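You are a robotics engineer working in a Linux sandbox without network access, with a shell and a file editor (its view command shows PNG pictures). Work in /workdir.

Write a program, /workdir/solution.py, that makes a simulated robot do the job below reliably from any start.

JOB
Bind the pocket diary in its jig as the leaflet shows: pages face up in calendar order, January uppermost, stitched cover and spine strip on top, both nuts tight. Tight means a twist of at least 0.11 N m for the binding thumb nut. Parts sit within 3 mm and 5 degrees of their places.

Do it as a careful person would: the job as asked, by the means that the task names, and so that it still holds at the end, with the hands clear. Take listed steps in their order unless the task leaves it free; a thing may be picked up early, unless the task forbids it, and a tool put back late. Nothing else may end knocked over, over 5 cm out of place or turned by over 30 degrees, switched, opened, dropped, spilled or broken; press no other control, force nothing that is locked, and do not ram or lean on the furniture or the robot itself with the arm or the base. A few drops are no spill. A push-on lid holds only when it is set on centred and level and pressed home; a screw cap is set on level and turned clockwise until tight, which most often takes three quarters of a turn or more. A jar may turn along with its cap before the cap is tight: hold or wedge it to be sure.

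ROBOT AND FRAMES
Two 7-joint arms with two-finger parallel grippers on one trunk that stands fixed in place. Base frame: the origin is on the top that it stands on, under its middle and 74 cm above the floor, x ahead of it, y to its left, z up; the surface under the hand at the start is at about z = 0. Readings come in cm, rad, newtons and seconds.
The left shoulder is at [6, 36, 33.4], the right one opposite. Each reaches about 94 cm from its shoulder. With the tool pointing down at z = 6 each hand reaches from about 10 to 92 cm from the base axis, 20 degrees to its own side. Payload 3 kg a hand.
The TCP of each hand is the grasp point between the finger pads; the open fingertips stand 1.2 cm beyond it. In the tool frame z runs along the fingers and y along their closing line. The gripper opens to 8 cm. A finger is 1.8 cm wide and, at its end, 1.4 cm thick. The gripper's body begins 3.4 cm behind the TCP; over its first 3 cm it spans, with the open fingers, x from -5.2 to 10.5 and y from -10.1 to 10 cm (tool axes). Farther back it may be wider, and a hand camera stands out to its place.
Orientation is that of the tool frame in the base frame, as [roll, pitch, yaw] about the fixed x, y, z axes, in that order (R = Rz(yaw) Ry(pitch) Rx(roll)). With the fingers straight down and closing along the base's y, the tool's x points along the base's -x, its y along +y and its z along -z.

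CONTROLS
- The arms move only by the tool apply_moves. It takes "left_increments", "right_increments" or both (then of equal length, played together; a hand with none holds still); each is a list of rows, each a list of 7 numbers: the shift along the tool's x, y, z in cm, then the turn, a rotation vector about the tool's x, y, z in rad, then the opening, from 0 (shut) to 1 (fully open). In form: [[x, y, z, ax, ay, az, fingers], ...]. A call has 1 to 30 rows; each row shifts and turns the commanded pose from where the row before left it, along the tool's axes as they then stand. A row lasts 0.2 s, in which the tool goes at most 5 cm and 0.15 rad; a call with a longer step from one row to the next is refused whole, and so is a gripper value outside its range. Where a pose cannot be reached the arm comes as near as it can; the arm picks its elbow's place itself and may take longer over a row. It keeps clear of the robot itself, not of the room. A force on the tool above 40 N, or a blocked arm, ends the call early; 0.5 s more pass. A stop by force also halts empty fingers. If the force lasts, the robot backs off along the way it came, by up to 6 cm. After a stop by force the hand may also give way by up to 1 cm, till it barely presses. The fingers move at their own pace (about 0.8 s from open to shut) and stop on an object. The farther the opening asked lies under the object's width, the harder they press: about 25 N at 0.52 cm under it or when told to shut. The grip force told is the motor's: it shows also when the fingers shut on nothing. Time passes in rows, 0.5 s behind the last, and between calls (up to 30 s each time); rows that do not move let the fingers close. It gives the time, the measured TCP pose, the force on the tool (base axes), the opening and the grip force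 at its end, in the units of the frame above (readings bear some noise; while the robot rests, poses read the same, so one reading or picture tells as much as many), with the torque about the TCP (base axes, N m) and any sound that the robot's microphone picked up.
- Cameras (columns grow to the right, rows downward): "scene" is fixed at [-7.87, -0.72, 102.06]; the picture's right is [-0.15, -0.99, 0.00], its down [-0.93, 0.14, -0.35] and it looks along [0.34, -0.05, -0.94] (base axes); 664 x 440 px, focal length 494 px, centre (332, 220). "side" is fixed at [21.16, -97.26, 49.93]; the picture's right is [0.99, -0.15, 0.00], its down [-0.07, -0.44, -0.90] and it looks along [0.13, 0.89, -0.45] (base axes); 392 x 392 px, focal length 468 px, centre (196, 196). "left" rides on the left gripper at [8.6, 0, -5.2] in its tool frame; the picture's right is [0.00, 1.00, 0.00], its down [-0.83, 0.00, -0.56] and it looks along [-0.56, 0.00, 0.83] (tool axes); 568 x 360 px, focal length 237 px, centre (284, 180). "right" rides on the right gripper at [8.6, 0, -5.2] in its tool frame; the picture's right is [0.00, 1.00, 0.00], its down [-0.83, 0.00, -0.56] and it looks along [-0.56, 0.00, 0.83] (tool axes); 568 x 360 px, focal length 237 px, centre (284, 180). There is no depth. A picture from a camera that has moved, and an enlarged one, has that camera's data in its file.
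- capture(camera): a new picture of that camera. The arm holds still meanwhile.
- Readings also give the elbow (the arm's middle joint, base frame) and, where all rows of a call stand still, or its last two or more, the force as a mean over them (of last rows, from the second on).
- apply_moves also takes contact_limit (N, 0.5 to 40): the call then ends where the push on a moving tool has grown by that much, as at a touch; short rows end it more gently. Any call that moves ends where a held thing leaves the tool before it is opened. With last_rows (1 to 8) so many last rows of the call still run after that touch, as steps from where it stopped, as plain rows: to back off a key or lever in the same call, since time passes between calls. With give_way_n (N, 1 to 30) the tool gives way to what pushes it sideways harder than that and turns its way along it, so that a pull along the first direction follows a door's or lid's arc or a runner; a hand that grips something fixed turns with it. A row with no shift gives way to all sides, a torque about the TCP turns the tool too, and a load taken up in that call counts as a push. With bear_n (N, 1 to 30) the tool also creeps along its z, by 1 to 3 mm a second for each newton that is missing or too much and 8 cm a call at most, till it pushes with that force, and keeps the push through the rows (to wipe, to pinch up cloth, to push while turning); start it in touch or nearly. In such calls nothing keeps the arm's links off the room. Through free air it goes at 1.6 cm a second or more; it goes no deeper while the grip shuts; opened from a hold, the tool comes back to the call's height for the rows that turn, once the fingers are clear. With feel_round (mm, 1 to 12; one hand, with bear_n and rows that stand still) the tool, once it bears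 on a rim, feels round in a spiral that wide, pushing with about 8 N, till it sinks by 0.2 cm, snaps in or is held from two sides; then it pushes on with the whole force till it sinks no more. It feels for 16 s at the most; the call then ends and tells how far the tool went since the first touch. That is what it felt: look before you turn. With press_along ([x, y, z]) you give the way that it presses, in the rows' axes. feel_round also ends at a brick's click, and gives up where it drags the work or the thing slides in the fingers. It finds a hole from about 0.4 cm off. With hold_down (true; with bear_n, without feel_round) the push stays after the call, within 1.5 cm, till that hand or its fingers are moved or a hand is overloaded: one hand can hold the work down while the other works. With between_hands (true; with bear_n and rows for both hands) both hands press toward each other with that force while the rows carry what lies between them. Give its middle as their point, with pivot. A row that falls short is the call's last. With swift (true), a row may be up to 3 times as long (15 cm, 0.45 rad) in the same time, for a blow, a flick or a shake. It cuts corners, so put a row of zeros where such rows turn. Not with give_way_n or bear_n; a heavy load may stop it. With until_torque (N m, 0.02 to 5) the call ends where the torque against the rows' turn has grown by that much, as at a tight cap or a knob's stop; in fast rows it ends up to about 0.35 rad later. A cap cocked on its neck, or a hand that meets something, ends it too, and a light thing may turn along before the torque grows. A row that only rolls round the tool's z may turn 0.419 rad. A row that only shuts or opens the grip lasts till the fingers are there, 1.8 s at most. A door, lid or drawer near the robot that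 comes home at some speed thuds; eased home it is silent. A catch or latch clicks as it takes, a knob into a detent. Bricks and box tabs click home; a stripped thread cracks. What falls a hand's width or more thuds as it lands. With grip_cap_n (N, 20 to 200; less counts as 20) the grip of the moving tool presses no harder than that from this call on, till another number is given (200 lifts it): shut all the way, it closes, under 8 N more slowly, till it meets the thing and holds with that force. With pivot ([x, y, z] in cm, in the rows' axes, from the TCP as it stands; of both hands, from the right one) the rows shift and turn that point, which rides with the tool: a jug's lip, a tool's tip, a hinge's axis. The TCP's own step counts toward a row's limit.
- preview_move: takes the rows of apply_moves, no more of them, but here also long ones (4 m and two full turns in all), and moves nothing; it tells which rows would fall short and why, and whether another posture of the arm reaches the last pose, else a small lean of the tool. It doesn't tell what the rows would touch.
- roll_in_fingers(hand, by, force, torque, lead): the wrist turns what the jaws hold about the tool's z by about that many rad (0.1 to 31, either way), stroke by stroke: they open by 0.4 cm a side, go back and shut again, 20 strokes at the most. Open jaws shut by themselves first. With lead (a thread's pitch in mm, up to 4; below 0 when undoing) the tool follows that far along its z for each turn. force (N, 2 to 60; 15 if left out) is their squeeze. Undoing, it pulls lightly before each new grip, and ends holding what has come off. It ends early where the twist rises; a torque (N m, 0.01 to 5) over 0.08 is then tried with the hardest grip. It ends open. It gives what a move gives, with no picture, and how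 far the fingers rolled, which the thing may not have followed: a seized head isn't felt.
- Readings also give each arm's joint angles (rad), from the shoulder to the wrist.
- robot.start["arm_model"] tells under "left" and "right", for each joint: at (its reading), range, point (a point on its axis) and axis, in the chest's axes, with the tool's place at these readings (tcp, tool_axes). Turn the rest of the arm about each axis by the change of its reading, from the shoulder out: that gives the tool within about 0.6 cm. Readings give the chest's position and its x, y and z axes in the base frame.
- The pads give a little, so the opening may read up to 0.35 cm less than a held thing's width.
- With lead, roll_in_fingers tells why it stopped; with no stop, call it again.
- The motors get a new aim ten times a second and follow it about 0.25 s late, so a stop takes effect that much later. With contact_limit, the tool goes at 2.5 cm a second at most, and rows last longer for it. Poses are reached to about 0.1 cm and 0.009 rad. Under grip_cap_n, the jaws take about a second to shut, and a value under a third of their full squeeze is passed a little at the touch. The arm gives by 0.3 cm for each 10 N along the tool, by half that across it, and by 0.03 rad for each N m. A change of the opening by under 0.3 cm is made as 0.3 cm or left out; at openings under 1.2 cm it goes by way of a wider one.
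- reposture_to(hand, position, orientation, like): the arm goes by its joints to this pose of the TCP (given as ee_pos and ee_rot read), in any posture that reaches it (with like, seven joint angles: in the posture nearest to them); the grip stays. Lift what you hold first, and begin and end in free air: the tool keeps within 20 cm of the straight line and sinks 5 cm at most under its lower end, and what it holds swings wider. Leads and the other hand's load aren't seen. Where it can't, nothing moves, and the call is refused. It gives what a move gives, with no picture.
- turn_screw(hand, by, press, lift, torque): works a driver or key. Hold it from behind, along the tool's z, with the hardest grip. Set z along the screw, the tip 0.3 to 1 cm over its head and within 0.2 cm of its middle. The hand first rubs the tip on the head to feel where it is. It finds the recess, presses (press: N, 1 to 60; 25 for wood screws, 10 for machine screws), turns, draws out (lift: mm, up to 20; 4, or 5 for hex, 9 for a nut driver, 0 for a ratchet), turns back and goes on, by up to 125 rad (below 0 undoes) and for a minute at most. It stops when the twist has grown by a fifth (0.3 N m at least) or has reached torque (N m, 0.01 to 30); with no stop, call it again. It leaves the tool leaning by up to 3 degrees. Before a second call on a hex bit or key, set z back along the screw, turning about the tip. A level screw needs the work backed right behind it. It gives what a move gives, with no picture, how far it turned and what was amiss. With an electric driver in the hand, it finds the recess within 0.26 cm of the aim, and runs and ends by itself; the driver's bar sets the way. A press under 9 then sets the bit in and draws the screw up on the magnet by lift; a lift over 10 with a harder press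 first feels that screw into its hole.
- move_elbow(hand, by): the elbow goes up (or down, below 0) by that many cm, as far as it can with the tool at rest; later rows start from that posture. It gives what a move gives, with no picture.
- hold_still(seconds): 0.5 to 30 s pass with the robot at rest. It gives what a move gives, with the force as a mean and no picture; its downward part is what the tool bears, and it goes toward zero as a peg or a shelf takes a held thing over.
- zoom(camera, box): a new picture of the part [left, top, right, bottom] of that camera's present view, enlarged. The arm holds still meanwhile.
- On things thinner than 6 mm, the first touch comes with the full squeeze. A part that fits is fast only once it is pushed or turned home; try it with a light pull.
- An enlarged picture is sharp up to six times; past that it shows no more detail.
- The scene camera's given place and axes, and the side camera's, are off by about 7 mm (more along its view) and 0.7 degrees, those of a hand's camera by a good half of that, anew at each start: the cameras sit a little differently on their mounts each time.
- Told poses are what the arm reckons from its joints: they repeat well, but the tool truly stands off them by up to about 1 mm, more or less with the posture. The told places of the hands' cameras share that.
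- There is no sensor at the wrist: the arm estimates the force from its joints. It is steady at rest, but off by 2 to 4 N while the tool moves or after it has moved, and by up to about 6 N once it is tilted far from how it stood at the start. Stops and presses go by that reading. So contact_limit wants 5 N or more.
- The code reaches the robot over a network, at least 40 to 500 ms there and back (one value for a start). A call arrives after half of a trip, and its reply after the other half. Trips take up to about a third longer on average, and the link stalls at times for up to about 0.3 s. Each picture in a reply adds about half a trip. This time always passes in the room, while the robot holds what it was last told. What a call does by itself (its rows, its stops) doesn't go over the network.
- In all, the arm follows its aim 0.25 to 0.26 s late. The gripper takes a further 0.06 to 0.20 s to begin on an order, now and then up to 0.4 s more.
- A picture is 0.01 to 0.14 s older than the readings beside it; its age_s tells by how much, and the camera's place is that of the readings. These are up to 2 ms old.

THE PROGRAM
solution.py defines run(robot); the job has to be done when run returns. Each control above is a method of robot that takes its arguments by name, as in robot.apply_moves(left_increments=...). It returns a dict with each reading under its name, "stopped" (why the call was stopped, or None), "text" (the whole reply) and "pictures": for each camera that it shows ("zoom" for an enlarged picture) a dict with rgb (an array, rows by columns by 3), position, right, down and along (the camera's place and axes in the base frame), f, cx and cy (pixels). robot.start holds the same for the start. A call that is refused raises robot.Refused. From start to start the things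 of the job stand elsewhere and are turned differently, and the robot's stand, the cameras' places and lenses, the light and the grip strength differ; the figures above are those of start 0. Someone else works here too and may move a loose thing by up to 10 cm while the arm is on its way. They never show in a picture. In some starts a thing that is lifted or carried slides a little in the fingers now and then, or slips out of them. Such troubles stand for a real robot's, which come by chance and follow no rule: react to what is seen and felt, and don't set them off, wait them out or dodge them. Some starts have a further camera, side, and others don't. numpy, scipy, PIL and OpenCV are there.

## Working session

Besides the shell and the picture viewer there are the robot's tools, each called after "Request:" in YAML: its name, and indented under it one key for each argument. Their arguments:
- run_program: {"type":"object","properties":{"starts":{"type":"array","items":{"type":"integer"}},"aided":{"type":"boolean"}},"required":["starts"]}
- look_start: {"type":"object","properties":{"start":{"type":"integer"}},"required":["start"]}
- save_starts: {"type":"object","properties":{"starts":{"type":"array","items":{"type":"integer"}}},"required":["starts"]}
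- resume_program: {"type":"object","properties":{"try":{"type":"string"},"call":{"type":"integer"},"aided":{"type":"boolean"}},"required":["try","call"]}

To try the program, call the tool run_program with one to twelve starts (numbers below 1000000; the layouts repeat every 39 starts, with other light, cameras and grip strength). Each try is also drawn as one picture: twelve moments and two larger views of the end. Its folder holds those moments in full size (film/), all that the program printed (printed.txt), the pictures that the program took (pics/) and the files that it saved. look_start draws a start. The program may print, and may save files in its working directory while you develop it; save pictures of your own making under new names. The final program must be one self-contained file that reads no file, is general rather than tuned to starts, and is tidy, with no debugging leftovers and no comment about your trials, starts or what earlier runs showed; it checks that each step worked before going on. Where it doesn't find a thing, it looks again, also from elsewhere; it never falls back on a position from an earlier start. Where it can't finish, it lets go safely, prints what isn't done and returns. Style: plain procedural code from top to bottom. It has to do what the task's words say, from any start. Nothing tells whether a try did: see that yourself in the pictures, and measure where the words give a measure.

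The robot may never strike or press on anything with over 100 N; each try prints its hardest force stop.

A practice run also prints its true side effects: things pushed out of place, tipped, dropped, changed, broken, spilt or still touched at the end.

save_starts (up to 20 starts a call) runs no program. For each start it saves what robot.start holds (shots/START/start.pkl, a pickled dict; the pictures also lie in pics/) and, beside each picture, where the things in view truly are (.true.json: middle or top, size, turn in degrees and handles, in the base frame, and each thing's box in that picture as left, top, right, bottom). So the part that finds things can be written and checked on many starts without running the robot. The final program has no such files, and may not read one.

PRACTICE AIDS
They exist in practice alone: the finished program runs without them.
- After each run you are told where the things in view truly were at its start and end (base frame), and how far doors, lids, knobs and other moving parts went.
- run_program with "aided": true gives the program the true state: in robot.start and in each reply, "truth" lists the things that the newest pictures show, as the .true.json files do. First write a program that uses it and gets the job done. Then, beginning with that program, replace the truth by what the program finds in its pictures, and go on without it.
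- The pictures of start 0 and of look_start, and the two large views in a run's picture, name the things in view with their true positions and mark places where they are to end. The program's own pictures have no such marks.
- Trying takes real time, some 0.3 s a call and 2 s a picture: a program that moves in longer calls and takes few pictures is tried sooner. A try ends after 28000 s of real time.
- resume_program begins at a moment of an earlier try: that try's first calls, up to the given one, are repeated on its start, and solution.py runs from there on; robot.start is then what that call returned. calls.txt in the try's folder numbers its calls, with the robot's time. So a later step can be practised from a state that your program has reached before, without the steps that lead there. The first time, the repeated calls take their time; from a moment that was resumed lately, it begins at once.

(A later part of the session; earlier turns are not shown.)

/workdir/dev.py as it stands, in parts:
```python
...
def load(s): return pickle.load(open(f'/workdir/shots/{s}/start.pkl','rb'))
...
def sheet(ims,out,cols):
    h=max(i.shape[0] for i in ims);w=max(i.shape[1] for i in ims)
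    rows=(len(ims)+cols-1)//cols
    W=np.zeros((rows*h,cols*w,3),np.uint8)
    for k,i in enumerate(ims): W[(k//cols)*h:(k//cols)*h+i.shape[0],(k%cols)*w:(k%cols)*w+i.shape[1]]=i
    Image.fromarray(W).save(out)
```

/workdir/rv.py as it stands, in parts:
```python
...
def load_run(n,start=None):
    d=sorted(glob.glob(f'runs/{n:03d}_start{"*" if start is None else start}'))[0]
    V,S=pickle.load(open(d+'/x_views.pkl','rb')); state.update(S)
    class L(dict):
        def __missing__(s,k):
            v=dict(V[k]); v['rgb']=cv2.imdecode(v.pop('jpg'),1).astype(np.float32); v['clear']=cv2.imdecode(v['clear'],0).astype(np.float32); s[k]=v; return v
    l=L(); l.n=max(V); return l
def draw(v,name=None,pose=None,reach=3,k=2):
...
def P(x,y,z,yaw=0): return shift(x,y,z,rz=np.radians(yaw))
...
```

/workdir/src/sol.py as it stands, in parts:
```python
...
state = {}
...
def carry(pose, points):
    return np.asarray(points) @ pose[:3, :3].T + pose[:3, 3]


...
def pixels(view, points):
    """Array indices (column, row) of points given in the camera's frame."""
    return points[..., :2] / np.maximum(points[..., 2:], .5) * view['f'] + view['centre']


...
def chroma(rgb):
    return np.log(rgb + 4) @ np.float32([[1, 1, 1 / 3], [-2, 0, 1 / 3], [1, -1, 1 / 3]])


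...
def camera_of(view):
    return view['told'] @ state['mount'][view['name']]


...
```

```bash
cd /workdir && sed -n 330,760p src/sol.py
```

```text
def stance(hand, pose):
    """A tool pose as position, yaw within the wrist's range, and lean."""
    out = pose[:2, 3] - BASES[hand]
    middle = np.arctan2(out[1], out[0]) - SIDE[hand] * np.pi / 4
    yaw = middle + (heading(pose @ DOWN) - middle + np.pi) % (2 * np.pi) - np.pi
    return np.r_[pose[:3, 3], yaw, Rotation.from_matrix((shift(rz=-yaw) @ pose @ DOWN)[:3, :3]).as_rotvec()[:2]]


def in_lane(hand, x, y, z, yaw, roll, pitch):
    """The nearest tool pose in the free lane between the robot and the leaflet, above all the work."""
    least = max(28, BASES[hand][0] + np.sqrt(max(31 ** 2 - (y - BASES[hand][1]) ** 2, 0)))
    return shift(np.clip(x, least, 41), y, max(z, 9.5), rz=yaw) @ shift(rx=roll, ry=pitch) @ DOWN


def route(hand, start, end):
    first, last = stance(hand, start), stance(hand, end)
    count = int(max(abs(last[1] - first[1]) / 14, abs(last[3] - first[3]) / 1.2)) + 2
    return [in_lane(hand, *between) for between in np.linspace(first, last, count)] + [end]


def travel(pose):
    return move(*route(state['hand'], tool(), pose))


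def reachable(hand, *poses):
    """Whether a hand can travel to the first of these poses and go on through the others."""
    if hand != state['hand']:
        park()
    rows = rows_through([tool(hand), *route(hand, tool(hand), poses[0]), *poses[1:]], 100, 3)
    try:
        return 'every row is in reach' in state['robot'].preview_move(**{f'{hand}_increments': rows})['text']
    except state['robot'].Refused:
        return False


def park():
    """Swing the working arm out to its side, out of the other arm's and the scene camera's way."""
    hand = state['hand']
    if hand:
        travel(shift(40, 36 * SIDE[hand], 24) @ DOWN)
        turned = Rotation.from_matrix((shift(rz=1.3 * SIDE[hand]) @ DOWN)[:3, :3])
        call('reposture_to', hand=hand, position=[19, 84 * SIDE[hand], 36], orientation=turned.as_euler('xyz').tolist(),
             like=[-1.3, 0, 0, 2.1, 0, 1.1, 0])
        state['hand'] = None


def use(hand):
    if hand != state['hand']:
        park()
        state['hand'] = hand


# ---------------------------------------------------------------- the room

def finger_points(opening):
    return np.array([[x, side * (opening / 2 + y), z] for x in (-.9, 0, .9) for side in (-1, 1) for y in (0, .7, 1.4)
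                     for z in (1.2, 0, -1.5)])


def body_points():
    palm = [[x, y, z] for x, z in [(-2, -3.4), (-1, -3.4), (0, -3.4), (1, -3.4), (2, -3.4), (-3, -6), (3, -6), (-3, -10), (3, -10)]
            for y in np.arange(-10, 10.1, .5)]
    back = [[x, y, z] for x, z in [(-3, -3.8), (-4, -4.1), (-5.2, -4.6), (-5.2, -7), (-5.2, -10)] for y in np.arange(-4, 4.1, .5)]
    camera = [[x, y, z] for x, z in [(5, -5), (7, -4), (10.5, -3.4), (11, -5.5), (10, -8)] for y in np.arange(-2.5, 2.6, .5)]
    return np.vstack([palm, back, camera, lathe([(5, z) for z in range(-28, -11, 4)])])


BODY = body_points()


def clearance(pose, opening):
    """How far the hand at this pose stays from the leaflet, the jig, the camera mast and the arms' bases."""
    jig = state['jig']
    rounded_boxes = [(state['leaflet'] @ shift(-2.5, ry=.42), (0, 21, 30), 1),
                     (np.eye(4), (0, 0, 6), 5), (shift(-2.5, 0, 12), (9, 2, 1), 1), (shift(2, ry=-.18), (0, 0, 60), 2.5),
                     (shift(*BASES['left']), (0, 0, 40), 7.5), (shift(*BASES['right']), (0, 0, 40), 7.5),
                     (jig @ shift(4.8), (1.8, 3.6, WALL_TOP), 0), (jig @ shift(-4.8), (1.8, 3.6, WALL_TOP), 0),
                     *[(jig @ shift(*post), (0, 0, POST_TIP - .3), .3) for post in POSTS]]
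    points = carry(pose, np.vstack([BODY, finger_points(opening)]))
    return min(norm((abs(carry(inv(centre), points)) - half).clip(0), axis=1).min() - radius - (radius == 0) * .01
               for centre, half, radius in rounded_boxes)


def clutter(points):
    """How much of the boards, the strip rest and the jig lies under these points, from 0 to 1."""
    return sample(state['clutter'], ((points[None, :, :2] - GRID[0, 0]) / CELL)[..., ::-1])[0]


def has_room(hand, pose, opening):
    body = carry(pose, BODY)
    wrist = norm(carry(pose, [0, 0, -20])[:2] - BASES[hand])
    return 26 < wrist < 81 and clearance(pose, opening) > .4 and np.all(body[:, 2] > .4 + 2 * (clutter(body) > .3))


def survey():
    """Look at the whole table with both arms out of the way."""
    park()
    view = state['survey'] = look('scene')
    state['mat'].setdefault('scene', mat_colour(view['rgb']))
    rgb, seen = from_above(view, .6)
    wooden = np.maximum(likeness(view, rgb, 'board'), likeness(view, rgb, 'jig')) * seen > .4
    wooden = cv2.morphologyEx(wooden.astype(np.float32), cv2.MORPH_OPEN, np.ones((3, 3)))
    state['clutter'] = cv2.GaussianBlur(wooden, (0, 0), .5 / CELL)
    return view


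def calibrate(hand):
    """Look at the jig with the wrist turned several ways, to learn how the camera sits and where the jig is."""
    use(hand)
    views = []
    for yaw, height in [(0, 16), (-.9, 10), (0, 10), (.9, 13), (1.8, 10)]:
        pose = in_lane(hand, *state['jig'][:2, 3], height, -SIDE[hand] * yaw, 0, 0)
        if reachable(hand, pose) and travel(pose):
            views.append(look())
    if len(views) < 3:
        raise Trouble(f'the {hand} hand does not reach the jig')
    state['mat'][hand] = mat_colour(np.vstack([view['rgb'] for view in views]))
    guess, _ = refine(views, 'jig', state['jig'], (2, 2, 0, 0, 0, .05), (40, 20, 10))
    x, share = fit(views, 'jig', lambda x, view: inv(view['told'] @ shift(*x[:6])) @ guess @ shift(*x[6:8], rz=x[8]),
                   (.4, .4, .4, .01, .01, .01, .5, .5, .02), (20, 10, 5, 3, 3))
    if share < .4:
        raise Trouble(f'the {hand} camera does not see the jig clearly')
    state['mount'][hand] = shift(*x[:6])
    state['jig'] = guess @ shift(*x[6:8], rz=x[8])


def set_up():
    for hand in SIDE:
        use(hand)
    view = survey()
    jig = state['jig'] = spot(view, 'jig', 0)
    if jig is None:
        raise Trouble('the jig was not found')
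    for hand in ('right', 'left'):
        calibrate(hand)
    state['mount']['scene'] = inv(view['told']) @ shift(*(state['jig'] - jig)[:3, 3]) @ view['told']
    state['leaflet'] = spot(view, 'leaflet', 0, (60, 0), 40)
    if state['leaflet'] is None:
        raise Trouble('the leaflet was not found')


def table_views():
    """Pictures of the table: the last survey, new ones, then what the hands' cameras see from several places."""
    yield state['survey']
    for _ in range(2):
        yield survey()
    for hand in ('right', 'left'):
        use(hand)
        for y, yaw in [(55, 0), (55, 2.6), (20, 2.6), (20, 0), (-5, 0), (-5, 2.6)]:
            pose = in_lane(hand, 30, SIDE[hand] * y, 26, -SIDE[hand] * yaw, 0, 0)
            if reachable(hand, pose) and travel(pose):
                yield look()


# ---------------------------------------------------------------- picking up and setting down

def open_width(name):
    return SIZES[name][1] + 1.7


def grip_on(name, yaw, tilt, offset):
    """The tool's pose in a thing's frame; the fingertips reach a little under a flat part and stay above a nut's base."""
    tips = 1.2 * np.cos(tilt) + .9 * abs(np.sin(tilt))
    height = tips + .2 if name == 'nut' else tips - .45 - .4 * abs(np.sin(tilt))
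    return shift(offset, 0, height, rz=yaw) @ shift(.4 * np.sin(tilt), ry=tilt) @ DOWN


def goal_of(name):
    below = ORDER[:ORDER.index(name)]
    return state['jig'] @ state['seat'] @ shift(0, POSTS[0, 1] * (name == 'spine strip'), BED + sum(SIZES[n][2] for n in below))


def way_in(pose):
    return [pose @ shift(z=-back) for back in (7, 3, 0)]


def choose_grip(name, pose, failed):
    """The plainest hand and grip that have room, reach the thing and can take it on from there."""
    options = []
    for hand in SIDE:
        for tilt in np.radians([0, 15, 28, 40, 48, -12, -20]):
            for yaw in np.radians(range(0, 360, 15) if name == 'nut' else [0, 180]):
                for offset in [0] if name == 'nut' else [0, -1.5, 1.5]:
                    grip = grip_on(name, yaw, tilt, offset)
                    at = pose @ grip
                    cost = (2 * abs(tilt) + .3 * abs(offset) + .4 * (hand != state['hand']) + .15 * abs(stance(hand, at)[3])
                            + .1 * max(norm(at[:2, 3] - BASES[hand]) - 70, 0) + failed.count((hand, yaw, tilt, offset)))
                    if name == 'nut':
                        cost += (tilt != 0) + 4 * clutter(carry(at, finger_points(open_width(name)))).mean()
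                    options.append((cost, (hand, yaw, tilt, offset), grip))
    for _, choice, grip in sorted(options, key=lambda option: option[0]):
        hand = choice[0]
        way = way_in(pose @ grip)
        if name != 'nut':
            goal = goal_of(name)
            over = level(goal, POST_TIP + 2.5) @ grip
            onward = route(hand, way[0], over) + [goal @ grip]
            if not has_room(hand, level(goal, POST_TIP - 1) @ grip, SIZES[name][1]):
                continue
        else:
            onward = route(hand, way[0], way[0])[:1]
        if all(has_room(hand, at, open_width(name)) for at in way) and reachable(hand, *way, way[0], *onward):
            return choice, grip
    raise Trouble(f'no hand reaches the {name}')


def holding(name):
    return abs(width() - SIZES[name][1] + .05) < .3


def pick(name, pose):
    """Look closely at a thing and lift it. Gives its pose in the tool's frame and where it lay, or None."""
    failed = []
    for _ in range(4):
        choice, grip = choose_grip(name, pose, failed)
        use(choice[0])
        state['opening'] = open_width(name)
        if not travel(way_in(pose @ grip)[0]):
            failed.append(choice)
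            continue
        views = [look()]
        planned, guess = pose, spot(views[0], name, pose[2, 3], pose[:2, 3], 14)
        if guess is not None and np.cos(heading(guess) - heading(pose)) < 0:
            guess = guess @ shift(rz=np.pi)
        pose = None if guess is None else locate(views, name, guess)
        if pose is None:
            return None
        if apart(pose, planned) > 2 or np.cos(heading(pose) - heading(planned)) < .95:
            continue
        move(way_in(pose @ grip)[1], contact_limit=8)
        views.append(look())
        planned, pose = pose, locate(views, name, pose)
        if pose is None:
            pose = planned
        elif close_on(name, pose @ grip):
            lay = refine([look()], name, pose, (.3, .3, 0, 0, 0, .05))[0]
            held = inv(tool()) @ lay
            raise_by(1)
            move(way_in(pose @ grip)[0])
            if holding(name):
                return held, lay
        else:
            failed.append(choice)
        fingers(open_width(name))
        move(way_in(pose @ grip)[0])
    return None


def close_on(name, at):
    """Go down to a grip, or nearly, if the fingertips meet what the thing lies on, and shut the fingers."""
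    if not move(at @ shift(z=-1), at, step=.3, contact_limit=6):
        raise_by(.1)
        if apart(tool(), at) > .9:
            return False
    fingers(0)
    return holding(name)


def fetch(name):
    """Find a thing and pick it up. Gives its pose in the tool's frame and where it lay."""
    for view in table_views():
        hide(view, block(30, 44, 0) + [15, 0, 0], state['leaflet'] @ shift(-2, ry=-1.1))
        for post in POSTS:
            hide(view, block(2.5, 2.5, POST_TIP + 1, STACK_TOP if name == 'nut' else POST_TIP), state['jig'] @ shift(*post))
        pose = spot(view, name, LIES_AT[name])
        if pose is not None:
            hide(view, block(*np.add(SIZES[name], .5)), pose)
            picked = pick(name, pose)
            if picked:
                return picked
    raise Trouble(f'the {name} was not found or could not be picked up')


def set_down(name, held):
    """Lay the held thing on a free spot of the mat where an upright hand can take it again; gives that place."""
    hand = state['hand']
    rgb, seen = from_above(state['survey'], 0)
    free = cv2.medianBlur((likeness(state['survey'], rgb, 'mat') * seen > .4).astype(np.uint8), 3)
    room = cv2.distanceTransform(free, cv2.DIST_L2, 5)[::8, ::8] * CELL
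    places = GRID[::8, ::8][(room > SIZES[name][0] / 2 + 3) & (abs(GRID[::8, ::8, 0] - 34) < 12)]
    for place in sorted(places, key=lambda p: norm(p - tool()[:2, 3])):
        pose = shift(*place, rz=heading(tool() @ held))
        at = pose @ inv(held)
        way = [shift(z=6) @ at, shift(z=-.3) @ at]
        if all(has_room(hand, p, open_width(name)) for p in (at, pose @ grip_on(name, 0, 0, 0))) and reachable(hand, *way):
            travel(way[0])
            move(shift(z=1) @ at)
            move(way[1], step=.2, contact_limit=5)
            raise_by(.05)
            fingers(open_width(name))
            raise_by(6)
            return pose
    raise Trouble(f'there is no free place for the {name}')


# ---------------------------------------------------------------- stacking

def see_held(view, name, held):
    """The held thing's pose in the tool's frame as a picture shows it, or None if it is gone."""
    for reaches in [(10, 5, 3), (60, 40, 20, 10, 5, 3)]:
        pose, share = refine([view], name, view['tool'] @ held, (1, .1, .5, .02, .2, .01), reaches)
        if share > .6 and holding(name):
            return inv(view['tool']) @ pose
    return None


def line_up(name, held, rim):
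    """Bring the held part over its place step by step, judging part and jig from the same picture each time."""
    for step, gap in enumerate([1.2, .7, .35, .35, .35, .35, .35]):
        view = look()
        held = see_held(view, name, held)
        if held is None:
            return None
        hide(view, block(*np.add(SIZES[name], .2), -.1), view['tool'] @ held)
        state['jig'] = refine([view], 'jig', state['jig'], (.15, .15, 0, 0, 0, .003), (6, 3))[0]
        target = level(goal_of(name), rim + gap)
        miss = (carry(view['tool'] @ held, POSTS) - carry(target, POSTS))
        if step > 2 and norm(miss[:, :2], axis=1).max() < .06:
            break
        move(target @ inv(held), step=.5)
    return held


def thread(name, held):
    """Lower the held part onto the posts, or the back cover into the jig, and let go. Tells whether it got that far."""
    rim = WALL_TOP if name == 'back cover' else POST_TIP
    travel(level(goal_of(name), POST_TIP + 2.5) @ inv(held))
    for _ in range(4):
        held = line_up(name, held, rim)
        if held is None:
            return False
        start = tool()
        tips = carry(start, finger_points(width()))[:, 2].min()
        drop = ((start @ held)[2, 3] - BED + .1) if name == 'back cover' else tips - goal_of(name)[2, 3] - .15
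        while clearance(shift(z=-drop) @ start, width()) < .25:
            drop -= .1
        move(shift(z=-drop) @ start, step=.25, contact_limit=6)
        before, held = held, see_held(look(), name, held)
        if held is None:
            return False
        now = tool() @ held
        if carry(now, POSTS)[:, 2].max() < rim - .5 and lean(now) < .1 and apart(before, held) < .4:
            fingers(SIZES[name][1] + 1.2)
            move(shift(z=POST_TIP + 3 - tool()[2, 3]) @ tool())
            return True
        move(shift(z=1.5) @ start, step=1)
    return False


def is_seated(name):
    goal = goal_of(name)
    pose, share = refine([look()], name, goal, (.15, .15, .3, .03, .03, .02), (10, 5, 3))
    seated = share > .5 and apart(pose, goal) < .25 and lean(pose) < .05
    if seated and name == 'back cover':
        state['seat'] = level(inv(state['jig']) @ pose, 0)
    return seated


def stack(name):
    for _ in range(5):
        held, _ = fetch(name)
        if thread(name, held) and is_seated(name):
            return
        if holding(name):
            set_down(name, held)
    raise Trouble(f'the {name} did not go into its place')


# ---------------------------------------------------------------- nuts

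def over_post(post, height, yaw):
    return shift(*post[:2, 3], height, rz=yaw) @ DOWN


def fetch_nut():
    """Pick up a nut, and take it again from the mat until the upright hand holds it straight."""
    picked = fetch('nut')
    for _ in range(5):
        held, lay = picked
        if lean(held) < .05 and abs(lay[2, 3]) < .01 and abs(held[0, 3]) < .2 and abs(held[2, 3] - 1.4) < .2:
            return held
        picked = pick('nut', set_down('nut', held)) or fetch('nut')
    raise Trouble('a nut could not be gripped straight')


def start_nut(post, held):
    """Set the held nut on a post's tip. Gives the post's pose, or None if the nut is no longer held as it was."""
    hand = state['hand']
    yaws = [yaw for yaw in -SIDE[hand] * np.array([0, .8, -.8, 1.6])
            if reachable(hand, over_post(post, 10, yaw), *[over_post(post, 7.3, yaw + turn) for turn in (0, -.7, .7)])]
    if not yaws:
        set_down('nut', held)
        return None
    spin = heading(over_post(post, 0, yaws[0]) @ held)
    travel(shift(*post[:2, 3], POST_TIP + 1.5, rz=spin) @ inv(held))
    for step, gap in enumerate([1.2, 1, .8, .8, .8, .8]):
        view = look(zoom_on=carry(tool(), [0, 0, 1.8]))
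        seen, share = refine([view], 'nut', view['tool'] @ held, (.3, .3, 0, 0, 0, 0))
        if not holding('nut'):
            return None
        if share < .5 or apart(seen, view['tool'] @ held) > .15:
            set_down('nut', held)
            return None
        hide(view, block(1.9, 1.9, 1.3, -.05), seen)
        post = refine([view], 'post', post, (.15, .15, 0, 0, 0, 0), (10, 5, 3))[0]
        if step > 1 and norm((seen - post)[:2, 3]) < .05:
            break
        move(shift(*(post - seen)[:2, 3], POST_TIP + gap - seen[2, 3]) @ tool(), step=.5)
    raise_by(-1.6, step=.15, contact_limit=5)
    return post


def roll(turns, torque):
    reply = call('roll_in_fingers', hand=state['hand'], by=2 * np.pi * turns, torque=torque, lead=10 * NUT_PITCH)
    state['opening'] = width()
    return 'twist at the wrist rose' in reply['text'], reply['fingers rolled'] / (2 * np.pi)


def screw_down(post):
    """Turn the nut that sits on a post until it resists. Tells whether it has run down onto the strip."""
    yaw = heading(tool() @ DOWN)
    height, done = tool()[2, 3], 0
    while done < 9:
        resists, turns = roll(2, .12)
        done += turns
        for _ in range(2):
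            move(over_post(post, max(height - NUT_PITCH * done, STACK_TOP + 1.42), yaw), step=.5)
        if resists:
            break
    return done
```

```bash
cd /workdir && sed -n 760,900p src/sol.py; cat rv.py; cat dev.py; ls; ls runs* 2>/dev/null | head -40
```

```text
def tighten(post):
    """Twist a nut on until the hardest grip slips round it."""
    at = over_post(post, STACK_TOP + 1.42, heading(tool() @ DOWN))
    for _ in range(3):
        move(at, step=.5)
        move(at, step=.5)
        fingers(0)
        move(at @ shift(rz=.7), turn=.07)
        fingers(3)
    raise_by(3)


def nut_is_down(post):
    goal = post @ shift(z=STACK_TOP)
    pose, share = refine([look(zoom_on=goal[:3, 3])], 'nut', goal, (.03, .03, .5, 0, 0, 0))
    return share > .5 and apart(pose, goal) < .2


def fasten(index):
    for _ in range(5):
        held = fetch_nut()
        post = start_nut(level(state['jig'] @ state['seat'] @ shift(*POSTS[index]), 0), held)
        if post is not None:
            screw_down(post)
            tighten(post)
            if nut_is_down(post):
                return post
    raise Trouble('a nut did not go onto its post')


# ---------------------------------------------------------------- the job

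def run(robot):
    state.update(robot=robot, reading=robot.start, hand=None, opening=8, mat={}, seat=np.eye(4),
                 mount=dict.fromkeys(['scene', *SIDE], np.eye(4)))
    try:
        set_up()
        for name in ORDER:
            stack(name)
        survey()
        posts = [fasten(index) for index in range(2)]
        park()
    except Trouble as trouble:
        print(f'Not finished: {trouble}.')
import pickle,sys,glob
exec(open('src/sol.py').read())
from dev import sheet,Image
np.set_printoptions(precision=3,suppress=True,linewidth=200)
def load_run(n,start=None):
    d=sorted(glob.glob(f'runs/{n:03d}_start{"*" if start is None else start}'))[0]
    V,S=pickle.load(open(d+'/x_views.pkl','rb')); state.update(S)
    class L(dict):
        def __missing__(s,k):
            v=dict(V[k]); v['rgb']=cv2.imdecode(v.pop('jpg'),1).astype(np.float32); v['clear']=cv2.imdecode(v['clear'],0).astype(np.float32); s[k]=v; return v
    l=L(); l.n=max(V); return l
def draw(v,name=None,pose=None,reach=3,k=2):
    im=cv2.resize((v['rgb']*(.8+.2*v['clear'][...,None])).astype(np.uint8),None,fx=k,fy=k,interpolation=cv2.INTER_CUBIC)
    cv2.putText(im,str(v['n']),(5,22),0,.8,(255,255,0),2)
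    if name is None: return im
    T=inv(camera_of(v))@pose
    for s,c in model_of(name):
        for u in outline(v,s,T)[1]: cv2.circle(im,tuple(np.round((u+.5)*k-.5).astype(int).tolist()),1,(0,255,255),-1)
        P,at,n,w=find_edges(v,s,c,T,reach)
        for u,ww in zip(at,w):
            if ww>.3: cv2.circle(im,tuple(np.round((u+.5)*k-.5).astype(int).tolist()),1,(255,0,0),-1)
    return im
def P(x,y,z,yaw=0): return shift(x,y,z,rz=np.radians(yaw))
if __name__=='__main__':
    V=load_run(int(sys.argv[1]),None if sys.argv[2]=='-' else sys.argv[2]); ids=[int(a) for a in sys.argv[3:]]
    sheet([draw(V[i],k=1) for i in ids],'view/a.png',min(3,len(ids)))
import json,glob,pickle,numpy as np,cv2
from PIL import Image
def load(s): return pickle.load(open(f'/workdir/shots/{s}/start.pkl','rb'))
def truth(s):
    T={}
    for f in glob.glob(f'/workdir/shots/{s}/pics/*.true.json'):
        for t in json.load(open(f))['things']:
            T[(t['name'],tuple(t['centre']))]=t
    return list(T.values())
def pic(path):
    d=json.load(open(path.replace('.png','.json')))
    for k in ('position','right','down','along'): d[k]=np.array(d[k])
    d['rgb']=np.array(Image.open(path).convert('RGB')); return d
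def proj(p,X):
    d=np.atleast_2d(X)-p['position']; z=d@p['along']
    return np.stack([p['cx']+p['f']*(d@p['right'])/z,p['cy']+p['f']*(d@p['down'])/z],-1)
def sheet(ims,out,cols):
    h=max(i.shape[0] for i in ims);w=max(i.shape[1] for i in ims)
    rows=(len(ims)+cols-1)//cols
    W=np.zeros((rows*h,cols*w,3),np.uint8)
    for k,i in enumerate(ims): W[(k//cols)*h:(k//cols)*h+i.shape[0],(k%cols)*w:(k%cols)*w+i.shape[1]]=i
    Image.fromarray(W).save(out)
CL0.npy
CR0.npy
dev.py
exp
g1.py
g2.py
g3.py
g4.py
g5.py
grid.py
layouts.json
mL0.npy
mk.sh
mont.py
pics
runs
rv.py
shots
solution.py
src
start0
stats1.py
t0.py
t1.py
t2.py
t3.py
t4.py
t5.py
t6.py
t7.py
t8.py
vdev.py
view
002_start1
004_start0
005_start0
006_start0
007_start0
008_start0
009_start0
010_start0
011_start0
012_start0
013_start0
014_start0
015_start0
016_start0
017_start0
018_start0
019_start0
020_start1
020_start2
020_start3
```

```bash
cd /workdir && cat exp/kin.py; python3 -c "
import json
L=json.load(open('layouts.json'))
print(type(L)); 
k=list(L)[0] if isinstance(L,dict) else 0
print(L[k])
"
```

```text
ARM={}
def frame(p,R=np.eye(3)):
    T=np.eye(4); T[:3,:3]=R; T[:3,3]=p; return T
def build_arm(start,hand):
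    m=start['arm_model'][hand]
    P=np.array(m['point'])+start['chest position']; A=np.array(m['axis']); A/=np.linalg.norm(A,axis=1)[:,None]
    tool=frame(np.array(m['tcp'])+start['chest position'],Rot.from_matrix(np.array(m['tool_axes']).T).as_matrix())
    sh,el,wr=P[1],P[3],P[4]; up=(P[2]-sh)/np.linalg.norm(P[2]-sh); fore=A[4]*np.sign(A[4]@(wr-el)); foot=sh*[1,1,0]
    balls=[(0,foot+[0,0,4],7.5),(0,foot+[-7,0,4],9)]+[(0,foot+[0,0,z],6.2) for z in(13,20,27)]
    balls+=[(1,sh+k*A[1],6.3) for k in(-6.5,0,6.5)]+[(2,sh+k*up,6) for k in(10,17,24)]
    balls+=[(3,el+k*A[3],6) for k in(-5.5,0,5.5)]+[(4,wr-k*fore,6) for k in(33,26,19)]
    balls+=[(5,wr-11*fore+k*A[5],4.5) for k in(-4.5,4.5)]+[(5,wr+k*A[5],5.2) for k in(-5,5)]
    balls+=[(7,(tool@[x,y,z,1])[:3],r) for x,y,z,r in[(0,0,-26,4.6),(0,0,-20,4.8),(0,0,-14,4.6),(0,-7,-6.5,3.6),(0,0,-6.5,3.6),(0,7,-6.5,3.6),(8.3,0,-5.8,2.5),(0,0,-1,2)]]
    ARM[hand]=dict(at=np.array(m['at']),lim=np.array(m['range']).T,P=P,A=A,tool=tool,link=np.array([b[0] for b in balls]),C=np.array([b[1] for b in balls]),r=np.array([b[2] for b in balls]))
def links(hand,Q):
    a=ARM[hand]; Q=np.atleast_2d(Q); F=[np.tile(np.eye(4),(len(Q),1,1))]
    for j in range(7):
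        M=F[0].copy(); M[:,:3,:3]=Rot.from_rotvec(np.outer(Q[:,j]-a['at'][j],a['A'][j])).as_matrix(); M[:,:3,3]=a['P'][j]-M[:,:3,:3]@a['P'][j]
        F.append(F[-1]@M)
    return np.stack(F,1)
def ik(hand,T,Q,steps=40):
    a=ARM[hand]; Q=np.array(Q,float); lo,hi=a['lim']
    for _ in range(steps):
        F=links(hand,Q); tool=F[:,7]@a['tool']
        e=np.c_[T[...,:3,3]-tool[:,:3,3],12.5*np.cross(tool[:,:3,:3],T[...,:3,:3],axis=-2).sum(-1)]
        ax=np.einsum('njab,jb->nja',F[:,:7,:3,:3],a['A']); pt=np.einsum('njab,jb->nja',F[:,:7,:3,:3],a['P'])+F[:,:7,:3,3]
        J=np.concatenate([np.cross(ax,tool[:,None,:3,3]-pt),25*ax],2)
        for _ in range(2):
            dq=(J@np.linalg.solve(J.transpose(0,2,1)@J+2*np.eye(6),e[...,None]))[...,0]
            J=J*~(((Q<=lo+.021)&(dq<0))|((Q>=hi-.021)&(dq>0)))[...,None]
        Q=np.clip(Q+dq/np.maximum(1,np.abs(dq).max(1,keepdims=True)/.5),lo+.02,hi-.02)
    return Q,(np.linalg.norm(e,axis=1)<.1)&(np.abs(tool-T).max((1,2))<.2)
def balls(hand,Q):
    a=ARM[hand]; F=links(hand,Q)[:,a['link']]
    return np.einsum('nkab,kb->nka',F[...,:3,:3],a['C'])+F[...,:3,3]
MAST=np.array([[0,0,3,5],[0,0,8,4]]+[[x,0,12,3] for x in(4.5,0,-5,-10)]+[[-.18*(z-12),0,z,2.5] for z in range(16,100,5)])
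def clearance(hand,Q,other_q):
    a=ARM[hand]; C=balls(hand,Q); oh='left' if hand=='right' else 'right'
    def gap(X,r,Y,s): return (np.linalg.norm(X[:,:,None]-Y[...,None,:,:],axis=-1)-r[:,None]-s).min((1,2))
    far=a['link']>=5; near=a['link']<=2; mv=a['link']>=2
    return np.minimum.reduce([gap(C[:,far],a['r'][far],C[:,near],a['r'][near]),gap(C[:,mv],a['r'][mv],balls(oh,other_q)[0],ARM[oh]['r']),gap(C[:,mv],a['r'][mv],MAST[:,:3],MAST[:,3])])
def postures(hand,T,other_q,n=150):
    lo,hi=ARM[hand]['lim']; Q,ok=ik(hand,T,np.random.default_rng(0).uniform(lo,hi,(n,7)))
    Q=Q[ok]
    if not len(Q): return Q,np.array([]),np.array([])
    return Q,clearance(hand,Q,other_q),np.minimum(Q-lo,hi-Q).min(1)
<class 'dict'>
{'jig': [[31.9, -4.5], 0], 'things': [['back cover', [37.4, 14.1, 4.1], -80.0], ['purple page block', [22.3, -26.4, 2.2], -89.0], ['orange page block', [22.2, 20.5, 2.2], -80.0], ['blue page block', [35.9, -17.2, 2.2], -89.0], ['yellow page block', [23.9, 11.6, 2.2], -80.0], ['green page block', [36.1, -26.2, 2.2], -89.0], ['pink page block', [35.8, 23.0, 2.2], -80.0], ['stitched front cover', [22.1, -17.4, 2.2], -89.0], ['spine strip', [37.3, -37.5, 1.8], -97.0], ['binding thumb nut', [47.4, -21.9, 0.6], -172.0], ['binding thumb nut', [38.3, -49.5, 0.6], -27.0]]}
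```

View /workdir/start0/pics/000_scene.png

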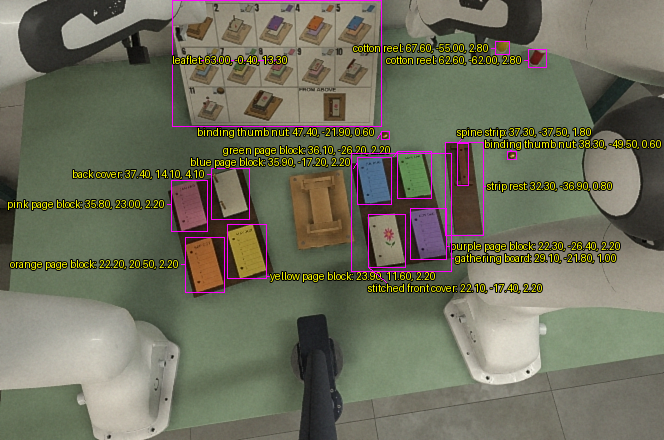

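```bash
cd /workdir && ls runs/020_start1 runs/020_start1/film | head -40; python3 rv.py 20 1 334 335 336 337; grep -n "nut" runs/020_start1/printed.txt | cut -c1-200 | head -40
```

```text
runs/020_start1:
calls.txt
film
film.png
pics
printed.txt
solution.py
x_views.pkl

runs/020_start1/film:
00_0s.png
01_53s.png
02_100s.png
03_166s.png
04_261s.png
05_395s.png
06_579s.png
07_706s.png
08_837s.png
09_1113s.png
10_1341s.png
11_1601s.png
344:374s c293    spot v106 nut [42.25 -15.75 0.00 y0.0 l0.0] T[42.6, -15.8] z0.0 y123 l0
345:374s c293   pick nut [42.25 -15.75 0.00 y0.0 l0.0]
349:384s c297     spot v107 nut [42.75 -15.75 0.00 y0.0 l0.0] T[42.6, -15.8] z0.0 y123 l0
350:384s c297     refine (v107) nut ([42.56 -15.74 -0.00 y-0.1 l0.0],0.74) d [-0.19  0.01 -0.  ] T[42.6, -15.8] z0.0 y123 l0
351:384s c297     refine (v107) nut ([42.56 -15.74 0.00 y-0.1 l0.0],0.74) d [-0.  0.  0.] T[42.6, -15.8] z0.0 y123 l0
352:384s c297     refine (v107) nut ([42.56 -15.74 0.00 y-0.1 l0.0],0.74) d [ 0. -0.  0.] T[42.6, -15.8] z0.0 y123 l0
354:387s c299     refine (v107,v108) nut ([42.60 -15.74 -0.04 y-0.2 l0.0],0.32) d [ 0.04  0.01 -0.04] T[42.6, -15.8] z0.0 y123 l0
355:387s c299     refine (v107,v108) nut ([42.56 -15.74 -0.00 y-0.2 l0.0],0.32) d [-0.04 -0.01 -0.  ] T[42.6, -15.8] z0.0 y123 l0
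356:387s c299     refine (v107,v108) nut ([42.56 -15.74 -0.00 y-0.2 l0.0],0.32) d [-0. -0. -0.] T[42.6, -15.8] z0.0 y123 l0
362:392s c304     spot v109 nut [42.75 -15.50 0.00 y0.0 l0.0] T[42.6, -15.8] z0.0 y123 l0
363:392s c304     refine (v109) nut ([42.54 -15.72 0.00 y0.0 l0.0],0.76) d [-0.21 -0.22 -0.  ] T[42.6, -15.8] z0.0 y123 l0
364:392s c304     refine (v109) nut ([42.54 -15.72 0.00 y0.0 l0.0],0.76) d [-0. -0.  0.] T[42.6, -15.8] z0.0 y123 l0
365:392s c304     refine (v109) nut ([42.54 -15.72 0.00 y0.0 l0.0],0.76) d [0. 0. 0.] T[42.6, -15.8] z0.0 y123 l0
367:395s c306     refine (v109,v110) nut ([42.37 -15.77 0.16 y0.2 l0.0],0.34) d [-0.18 -0.05  0.16] T[42.6, -15.8] z0.0 y123 l0
368:395s c306     refine (v109,v110) nut ([42.52 -15.73 0.00 y0.2 l0.0],0.34) d [0.16 0.04 0.  ] T[42.6, -15.8] z0.0 y123 l0
369:395s c306     refine (v109,v110) nut ([42.54 -15.72 0.00 y0.2 l0.0],0.36) d [0.02 0.01 0.  ] T[42.6, -15.8] z0.0 y123 l0
375:400s c311     spot v111 nut [42.75 -15.75 0.00 y0.0 l0.0] T[42.6, -15.8] z0.0 y123 l0
376:400s c311     refine (v111) nut ([42.55 -15.75 -0.00 y-0.0 l0.0],0.85) d [-0.2  0.  -0. ] T[42.6, -15.8] z0.0 y123 l0
377:400s c311     refine (v111) nut ([42.55 -15.75 -0.00 y-0.0 l0.0],0.86) d [-0. -0. -0.] T[42.6, -15.8] z0.0 y123 l0
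378:400s c311     refine (v111) nut ([42.55 -15.75 -0.00 y-0.0 l0.0],0.86) d [-0. -0. -0.] T[42.6, -15.8] z0.0 y123 l0
380:402s c313     refine (v111,v112) nut ([42.87 -15.69 -0.29 y-0.2 l0.0],0.39) d [ 0.32  0.06 -0.29] T[42.6, -15.8] z0.0 y123 l0
381:402s c313     refine (v111,v112) nut ([42.67 -15.72 -0.00 y-0.2 l0.0],0.43) d [-0.2  -0.03 -0.  ] T[42.6, -15.8] z0.0 y123 l0
382:402s c313     refine (v111,v112) nut ([42.57 -15.74 -0.00 y-0.2 l0.0],0.41) d [-0.09 -0.02 -0.  ] T[42.6, -15.8] z0.0 y123 l0
388:407s c318     spot v113 nut [42.75 -15.75 -0.00 y0.0 l0.0] T[42.6, -15.8] z0.0 y123 l0
389:407s c318     refine (v113) nut ([42.55 -15.73 -0.00 y-0.0 l0.0],0.76) d [-0.2   0.02 -0.  ] T[42.6, -15.8] z0.0 y123 l0
390:407s c318     refine (v113) nut ([42.55 -15.73 0.00 y-0.0 l0.0],0.76) d [-0.  0.  0.] T[42.6, -15.8] z0.0 y123 l0
391:407s c318     refine (v113) nut ([42.55 -15.73 0.00 y-0.1 l0.0],0.76) d [0. 0. 0.] T[42.6, -15.8] z0.0 y123 l0
393:410s c320     refine (v113,v114) nut ([42.51 -15.74 0.04 y-0.1 l0.0],0.36) d [-0.04 -0.01  0.04] T[42.6, -15.8] z0.0 y123 l0
394:410s c320     refine (v113,v114) nut ([42.54 -15.73 0.00 y-0.1 l0.0],0.37) d [0.04 0.01 0.  ] T[42.6, -15.8] z0.0 y123 l0
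395:410s c320     refine (v113,v114) nut ([42.55 -15.73 0.00 y-0.1 l0.0],0.34) d [ 0. -0.  0.] T[42.6, -15.8] z0.0 y123 l0
404:419s c325    spot v115 nut [42.25 -15.75 0.00 y0.0 l0.0] T[42.6, -15.8] z0.0 y123 l0
405:419s c325   pick nut [42.25 -15.75 0.00 y0.0 l0.0]
409:430s c329     spot v116 nut [42.75 -15.75 0.00 y0.0 l0.0] T[42.6, -15.8] z0.0 y123 l0
410:430s c329     refine (v116) nut ([42.55 -15.74 -0.00 y-0.1 l0.0],0.73) d [-0.2   0.01 -0.  ] T[42.6, -15.8] z0.0 y123 l0
411:430s c329     refine (v116) nut ([42.55 -15.74 0.00 y-0.1 l0.0],0.73) d [-0. -0.  0.] T[42.6, -15.8] z0.0 y123 l0
412:430s c329     refine (v116) nut ([42.55 -15.74 0.00 y-0.1 l0.0],0.73) d [-0. -0.  0.] T[42.6, -15.8] z0.0 y123 l0
414:433s c331     refine (v116,v117) nut ([42.53 -15.75 0.02 y-0.1 l0.0],0.32) d [-0.02 -0.01  0.02] T[42.6, -15.8] z0.0 y123 l0
415:433s c331     refine (v116,v117) nut ([42.55 -15.74 0.00 y-0.1 l0.0],0.32) d [0.02 0.   0.  ] T[42.6, -15.8] z0.0 y123 l0
416:433s c331     refine (v116,v117) nut ([42.55 -15.74 0.00 y-0.2 l0.0],0.32) d [0. 0. 0.] T[42.6, -15.8] z0.0 y123 l0
422:437s c336     spot v118 nut [42.75 -15.75 0.00 y0.0 l0.0] T[42.6, -15.8] z0.0 y123 l0
```

```bash
cd /workdir && cat > t9.py <<'E'
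from rv import *
V=load_run(20,1)
ims=[]
for i in (107,108,111,112):
    v=V[i]; pose=P(42.56,-15.74,0)
    im=draw(v,'nut',pose,3,5)
    c=pixels(v,carry(inv(camera_of(v))@pose,[0,0,.6]))*5
    x,y=c.astype(int); ims.append(im[max(y-190,0):y+190,x-190:x+190])
    c=(c/5).astype(int)
    patch=v['rgb'][c[1]-6:c[1]+6,c[0]-6:c[0]+6]
    print(i,patch.mean((0,1)),(chroma(patch)-state['mat'][v['name']]).mean((0,1)),state['mat'][v['name']])
sheet(ims,'view/a.png',4)
E
python3 t9.py
```

```text
107 [50.285 37.153 10.625] [-0.46   1.384 -1.176] [-0.329 -0.042  4.616]
108 [75.472 77.007 68.028] [ 0.192  0.141 -0.267] [-0.329 -0.042  4.616]
111 [53.653 39.59  11.556] [-0.451  1.378 -1.112] [-0.329 -0.042  4.616]
112 [66.278 66.958 60.5  ] [ 0.224  0.128 -0.389] [-0.329 -0.042  4.616]
```

View /workdir/view/a.png

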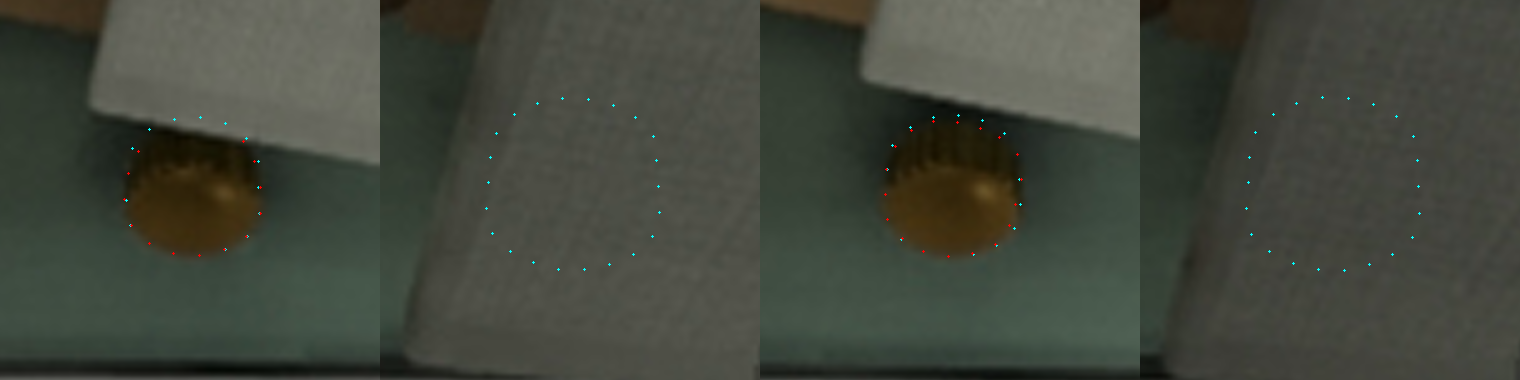

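```bash
cd /workdir && grep -n -E "refine.*(jig|back c)|thread|is_seated|! " runs/020_start3/printed.txt | sed -E 's/ T\[.*//; s/\| .*F/F/' | cut -c1-130 | head -48
```

```text
4:38s c21   refine (v2,v3,v4,v5,v6) jig ([31.34 15.16 -0.00 y-0.1 l0.0],0.39) d [-1.16 -0.34 -0.  ] 
7:66s c38   refine (v7,v8,v9,v10,v11) jig ([32.14 14.70 0.00 y-0.6 l0.0],0.32) d [ 0.55 -0.24 -0.  ] 
16:73s c41     refine (v12) back c ([43.17 32.70 1.89 y5.5 l0.4],0.90) d [-0.08 -0.04 -0.11]
17:73s c41     refine (v12) back c ([43.12 32.71 2.00 y5.4 l0.0],0.90) d [-0.05  0.01 -0.  ]
18:76s c43     refine (v12,v13) back c ([43.16 32.71 1.92 y5.5 l0.3],0.85) d [ 0.04  0.   -0.08]
19:76s c43     refine (v12,v13) back c ([43.12 32.72 2.00 y5.5 l0.0],0.87) d [-0.05  0.01 -0.  ]
22:82s c46     refine (v14) back c ([43.09 32.76 2.00 y5.7 l0.0],0.78) d [-0.03  0.04 -0.  ]
24:84s c48   thread back cover [-0.02 0.05 0.77 y-0.4 l0.2]
25:87s c50     refine (v15) back c ([31.73 14.80 9.14 y-0.6 l0.8],0.81) d [ 0.09  0.01 -0.05]
26:87s c50     refine (v15) jig ([31.58 14.87 0.00 y-0.5 l0.0],0.98) d [ 0.01  0.01 -0.  ] 
27:90s c52     refine (v16) back c ([31.60 14.88 4.74 y-0.5 l0.0],0.93) d [-0.   -0.01 -0.02]
28:90s c52     refine (v16) jig ([31.59 14.86 0.00 y-0.5 l0.0],0.91) d [ 0.01 -0.01 -0.  ] 
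29:92s c54     refine (v17) back c ([31.55 14.89 4.20 y-0.5 l0.1],0.89) d [-0.05  0.04  0.03]
30:92s c54     refine (v17) jig ([31.52 14.88 0.00 y-0.5 l0.0],0.81) d [-0.08  0.01  0.  ] 
31:93s c56     refine (v18) back c ([31.58 14.88 3.91 y-0.5 l0.1],0.91) d [ 0.02 -0.02 -0.  ]
32:93s c56     refine (v18) jig ([31.52 14.88 0.00 y-0.5 l0.0],0.86) d [0.01 0.   0.  ] 
33:93s c57       ! apply_moves stopped in row 6 (left hand): touch; the commanded  [31.49, 14.81, 3.7] F [1.0, 0.6, -2.1] w 5.72
34:96s c58     refine (v19) back c ([31.54 14.85 2.89 y-0.5 l0.5],0.89) d [-0.01 -0.03  0.  ]
36:99s c60   = thread True
37:99s c61    refine (v20) back c ([31.57 14.81 2.53 y-0.5 l0.5],0.90) d [ 0.05 -0.07 -0.07]
38:99s c61   = is_seated True
53:116s c71   thread purple page block [-0.12 0.02 0.73 y-0.5 l0.5]
55:119s c73     refine (v24) jig ([31.58 14.84 0.00 y-0.5 l0.0],0.99) d [ 0.06 -0.04 -0.  ] 
57:120s c75     refine (v25) jig ([31.60 14.81 0.00 y-0.5 l0.0],0.99) d [ 0.02 -0.03  0.  ] 
59:122s c77     refine (v26) jig ([31.64 14.84 0.00 y-0.5 l0.0],0.97) d [0.04 0.03 0.  ] 
61:124s c79     refine (v27) jig ([31.60 14.83 0.00 y-0.5 l0.0],0.99) d [-0.04 -0.01  0.  ] 
62:124s c80       ! apply_moves stopped in row 4 (left hand): touch; the commanded  [31.58, 14.73, 7.36] F [0.1, -0.3, 0.1] w 5.4
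65:128s c83     refine (v29) jig ([31.68 14.80 0.00 y-0.6 l0.0],0.99) d [ 0.07 -0.02  0.  ] 
67:129s c85     refine (v30) jig ([31.59 14.80 0.00 y-0.7 l0.0],0.99) d [-0.09 -0.01  0.  ] 
69:131s c87     refine (v31) jig ([31.60 14.82 0.00 y-0.6 l0.0],0.94) d [0.01 0.03 0.  ] 
71:132s c89     refine (v32) jig ([31.62 14.83 0.00 y-0.6 l0.0],0.97) d [0.03 0.   0.  ] 
72:132s c90       ! apply_moves stopped in row 4 (left hand): touch; the commanded  [31.63, 14.71, 7.32] F [-0.1, -0.5, 1.0] w 5.4
75:136s c93     refine (v34) jig ([31.60 14.83 0.00 y-0.6 l0.0],0.99) d [-0.02  0.   -0.  ] 
77:138s c95     refine (v35) jig ([31.62 14.83 0.00 y-0.5 l0.0],0.98) d [ 0.02  0.   -0.  ] 
79:140s c97     refine (v36) jig ([31.63 14.83 0.00 y-0.5 l0.0],0.96) d [ 0.01 -0.    0.  ] 
81:141s c99     refine (v37) jig ([31.60 14.86 0.00 y-0.5 l0.0],0.95) d [-0.03  0.02  0.  ] 
82:141s c100       ! apply_moves stopped in row 4 (left hand): touch; the commanded  [31.56, 14.77, 7.33] F [0.4, -0.7, -0.8] w 5.
85:145s c103     refine (v39) jig ([31.61 14.84 0.00 y-0.5 l0.0],1.00) d [ 0.01 -0.02 -0.  ] 
87:146s c105     refine (v40) jig ([31.62 14.81 0.00 y-0.6 l0.0],0.94) d [ 0.   -0.03 -0.  ] 
89:148s c107     refine (v41) jig ([31.61 14.83 0.00 y-0.7 l0.0],0.99) d [-0.01  0.03  0.  ] 
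91:150s c109     refine (v42) jig ([31.64 14.84 0.00 y-0.6 l0.0],0.94) d [0.04 0.01 0.  ] 
92:150s c110       ! apply_moves stopped in row 4 (left hand): touch; the commanded  [31.5, 14.77, 7.23] F [1.2, 0.0, 0.6] w 5.4
94:154s c112   = thread False
96:160s c116       ! apply_moves stopped in row 5 (left hand): touch; the commanded  [31.85, -30.05, 1.22] F [0.7, -0.6, -1.3] w 5
114:190s c131       ! apply_moves stopped in row 11 (right hand): touch; the command  [32.09, -30.13, 1.25] F [-1.2, 0.8, 0.2] w 7
119:199s c136   thread purple page block [0.05 0.01 1.35 y0.0 l0.3]
121:203s c138     refine (v49) jig ([31.59 14.90 0.00 y-0.5 l0.0],0.97) d [-0.05  0.06 -0.  ] 
123:205s c140     refine (v50) jig ([31.57 14.91 0.00 y-0.3 l0.0],0.97) d [-0.02  0.01 -0.  ] 
```

```bash
cd /workdir && cat > t9.py <<'E'
from rv import *
V=load_run(20,3)
jig=P(31.57,14.86,0,-.5)
sheet([draw(V[i],'jig',jig,3,1) for i in (18,20,24,27,28,49)],'view/a.png',3)
E
python3 t9.py
```

```text
(no output)
```

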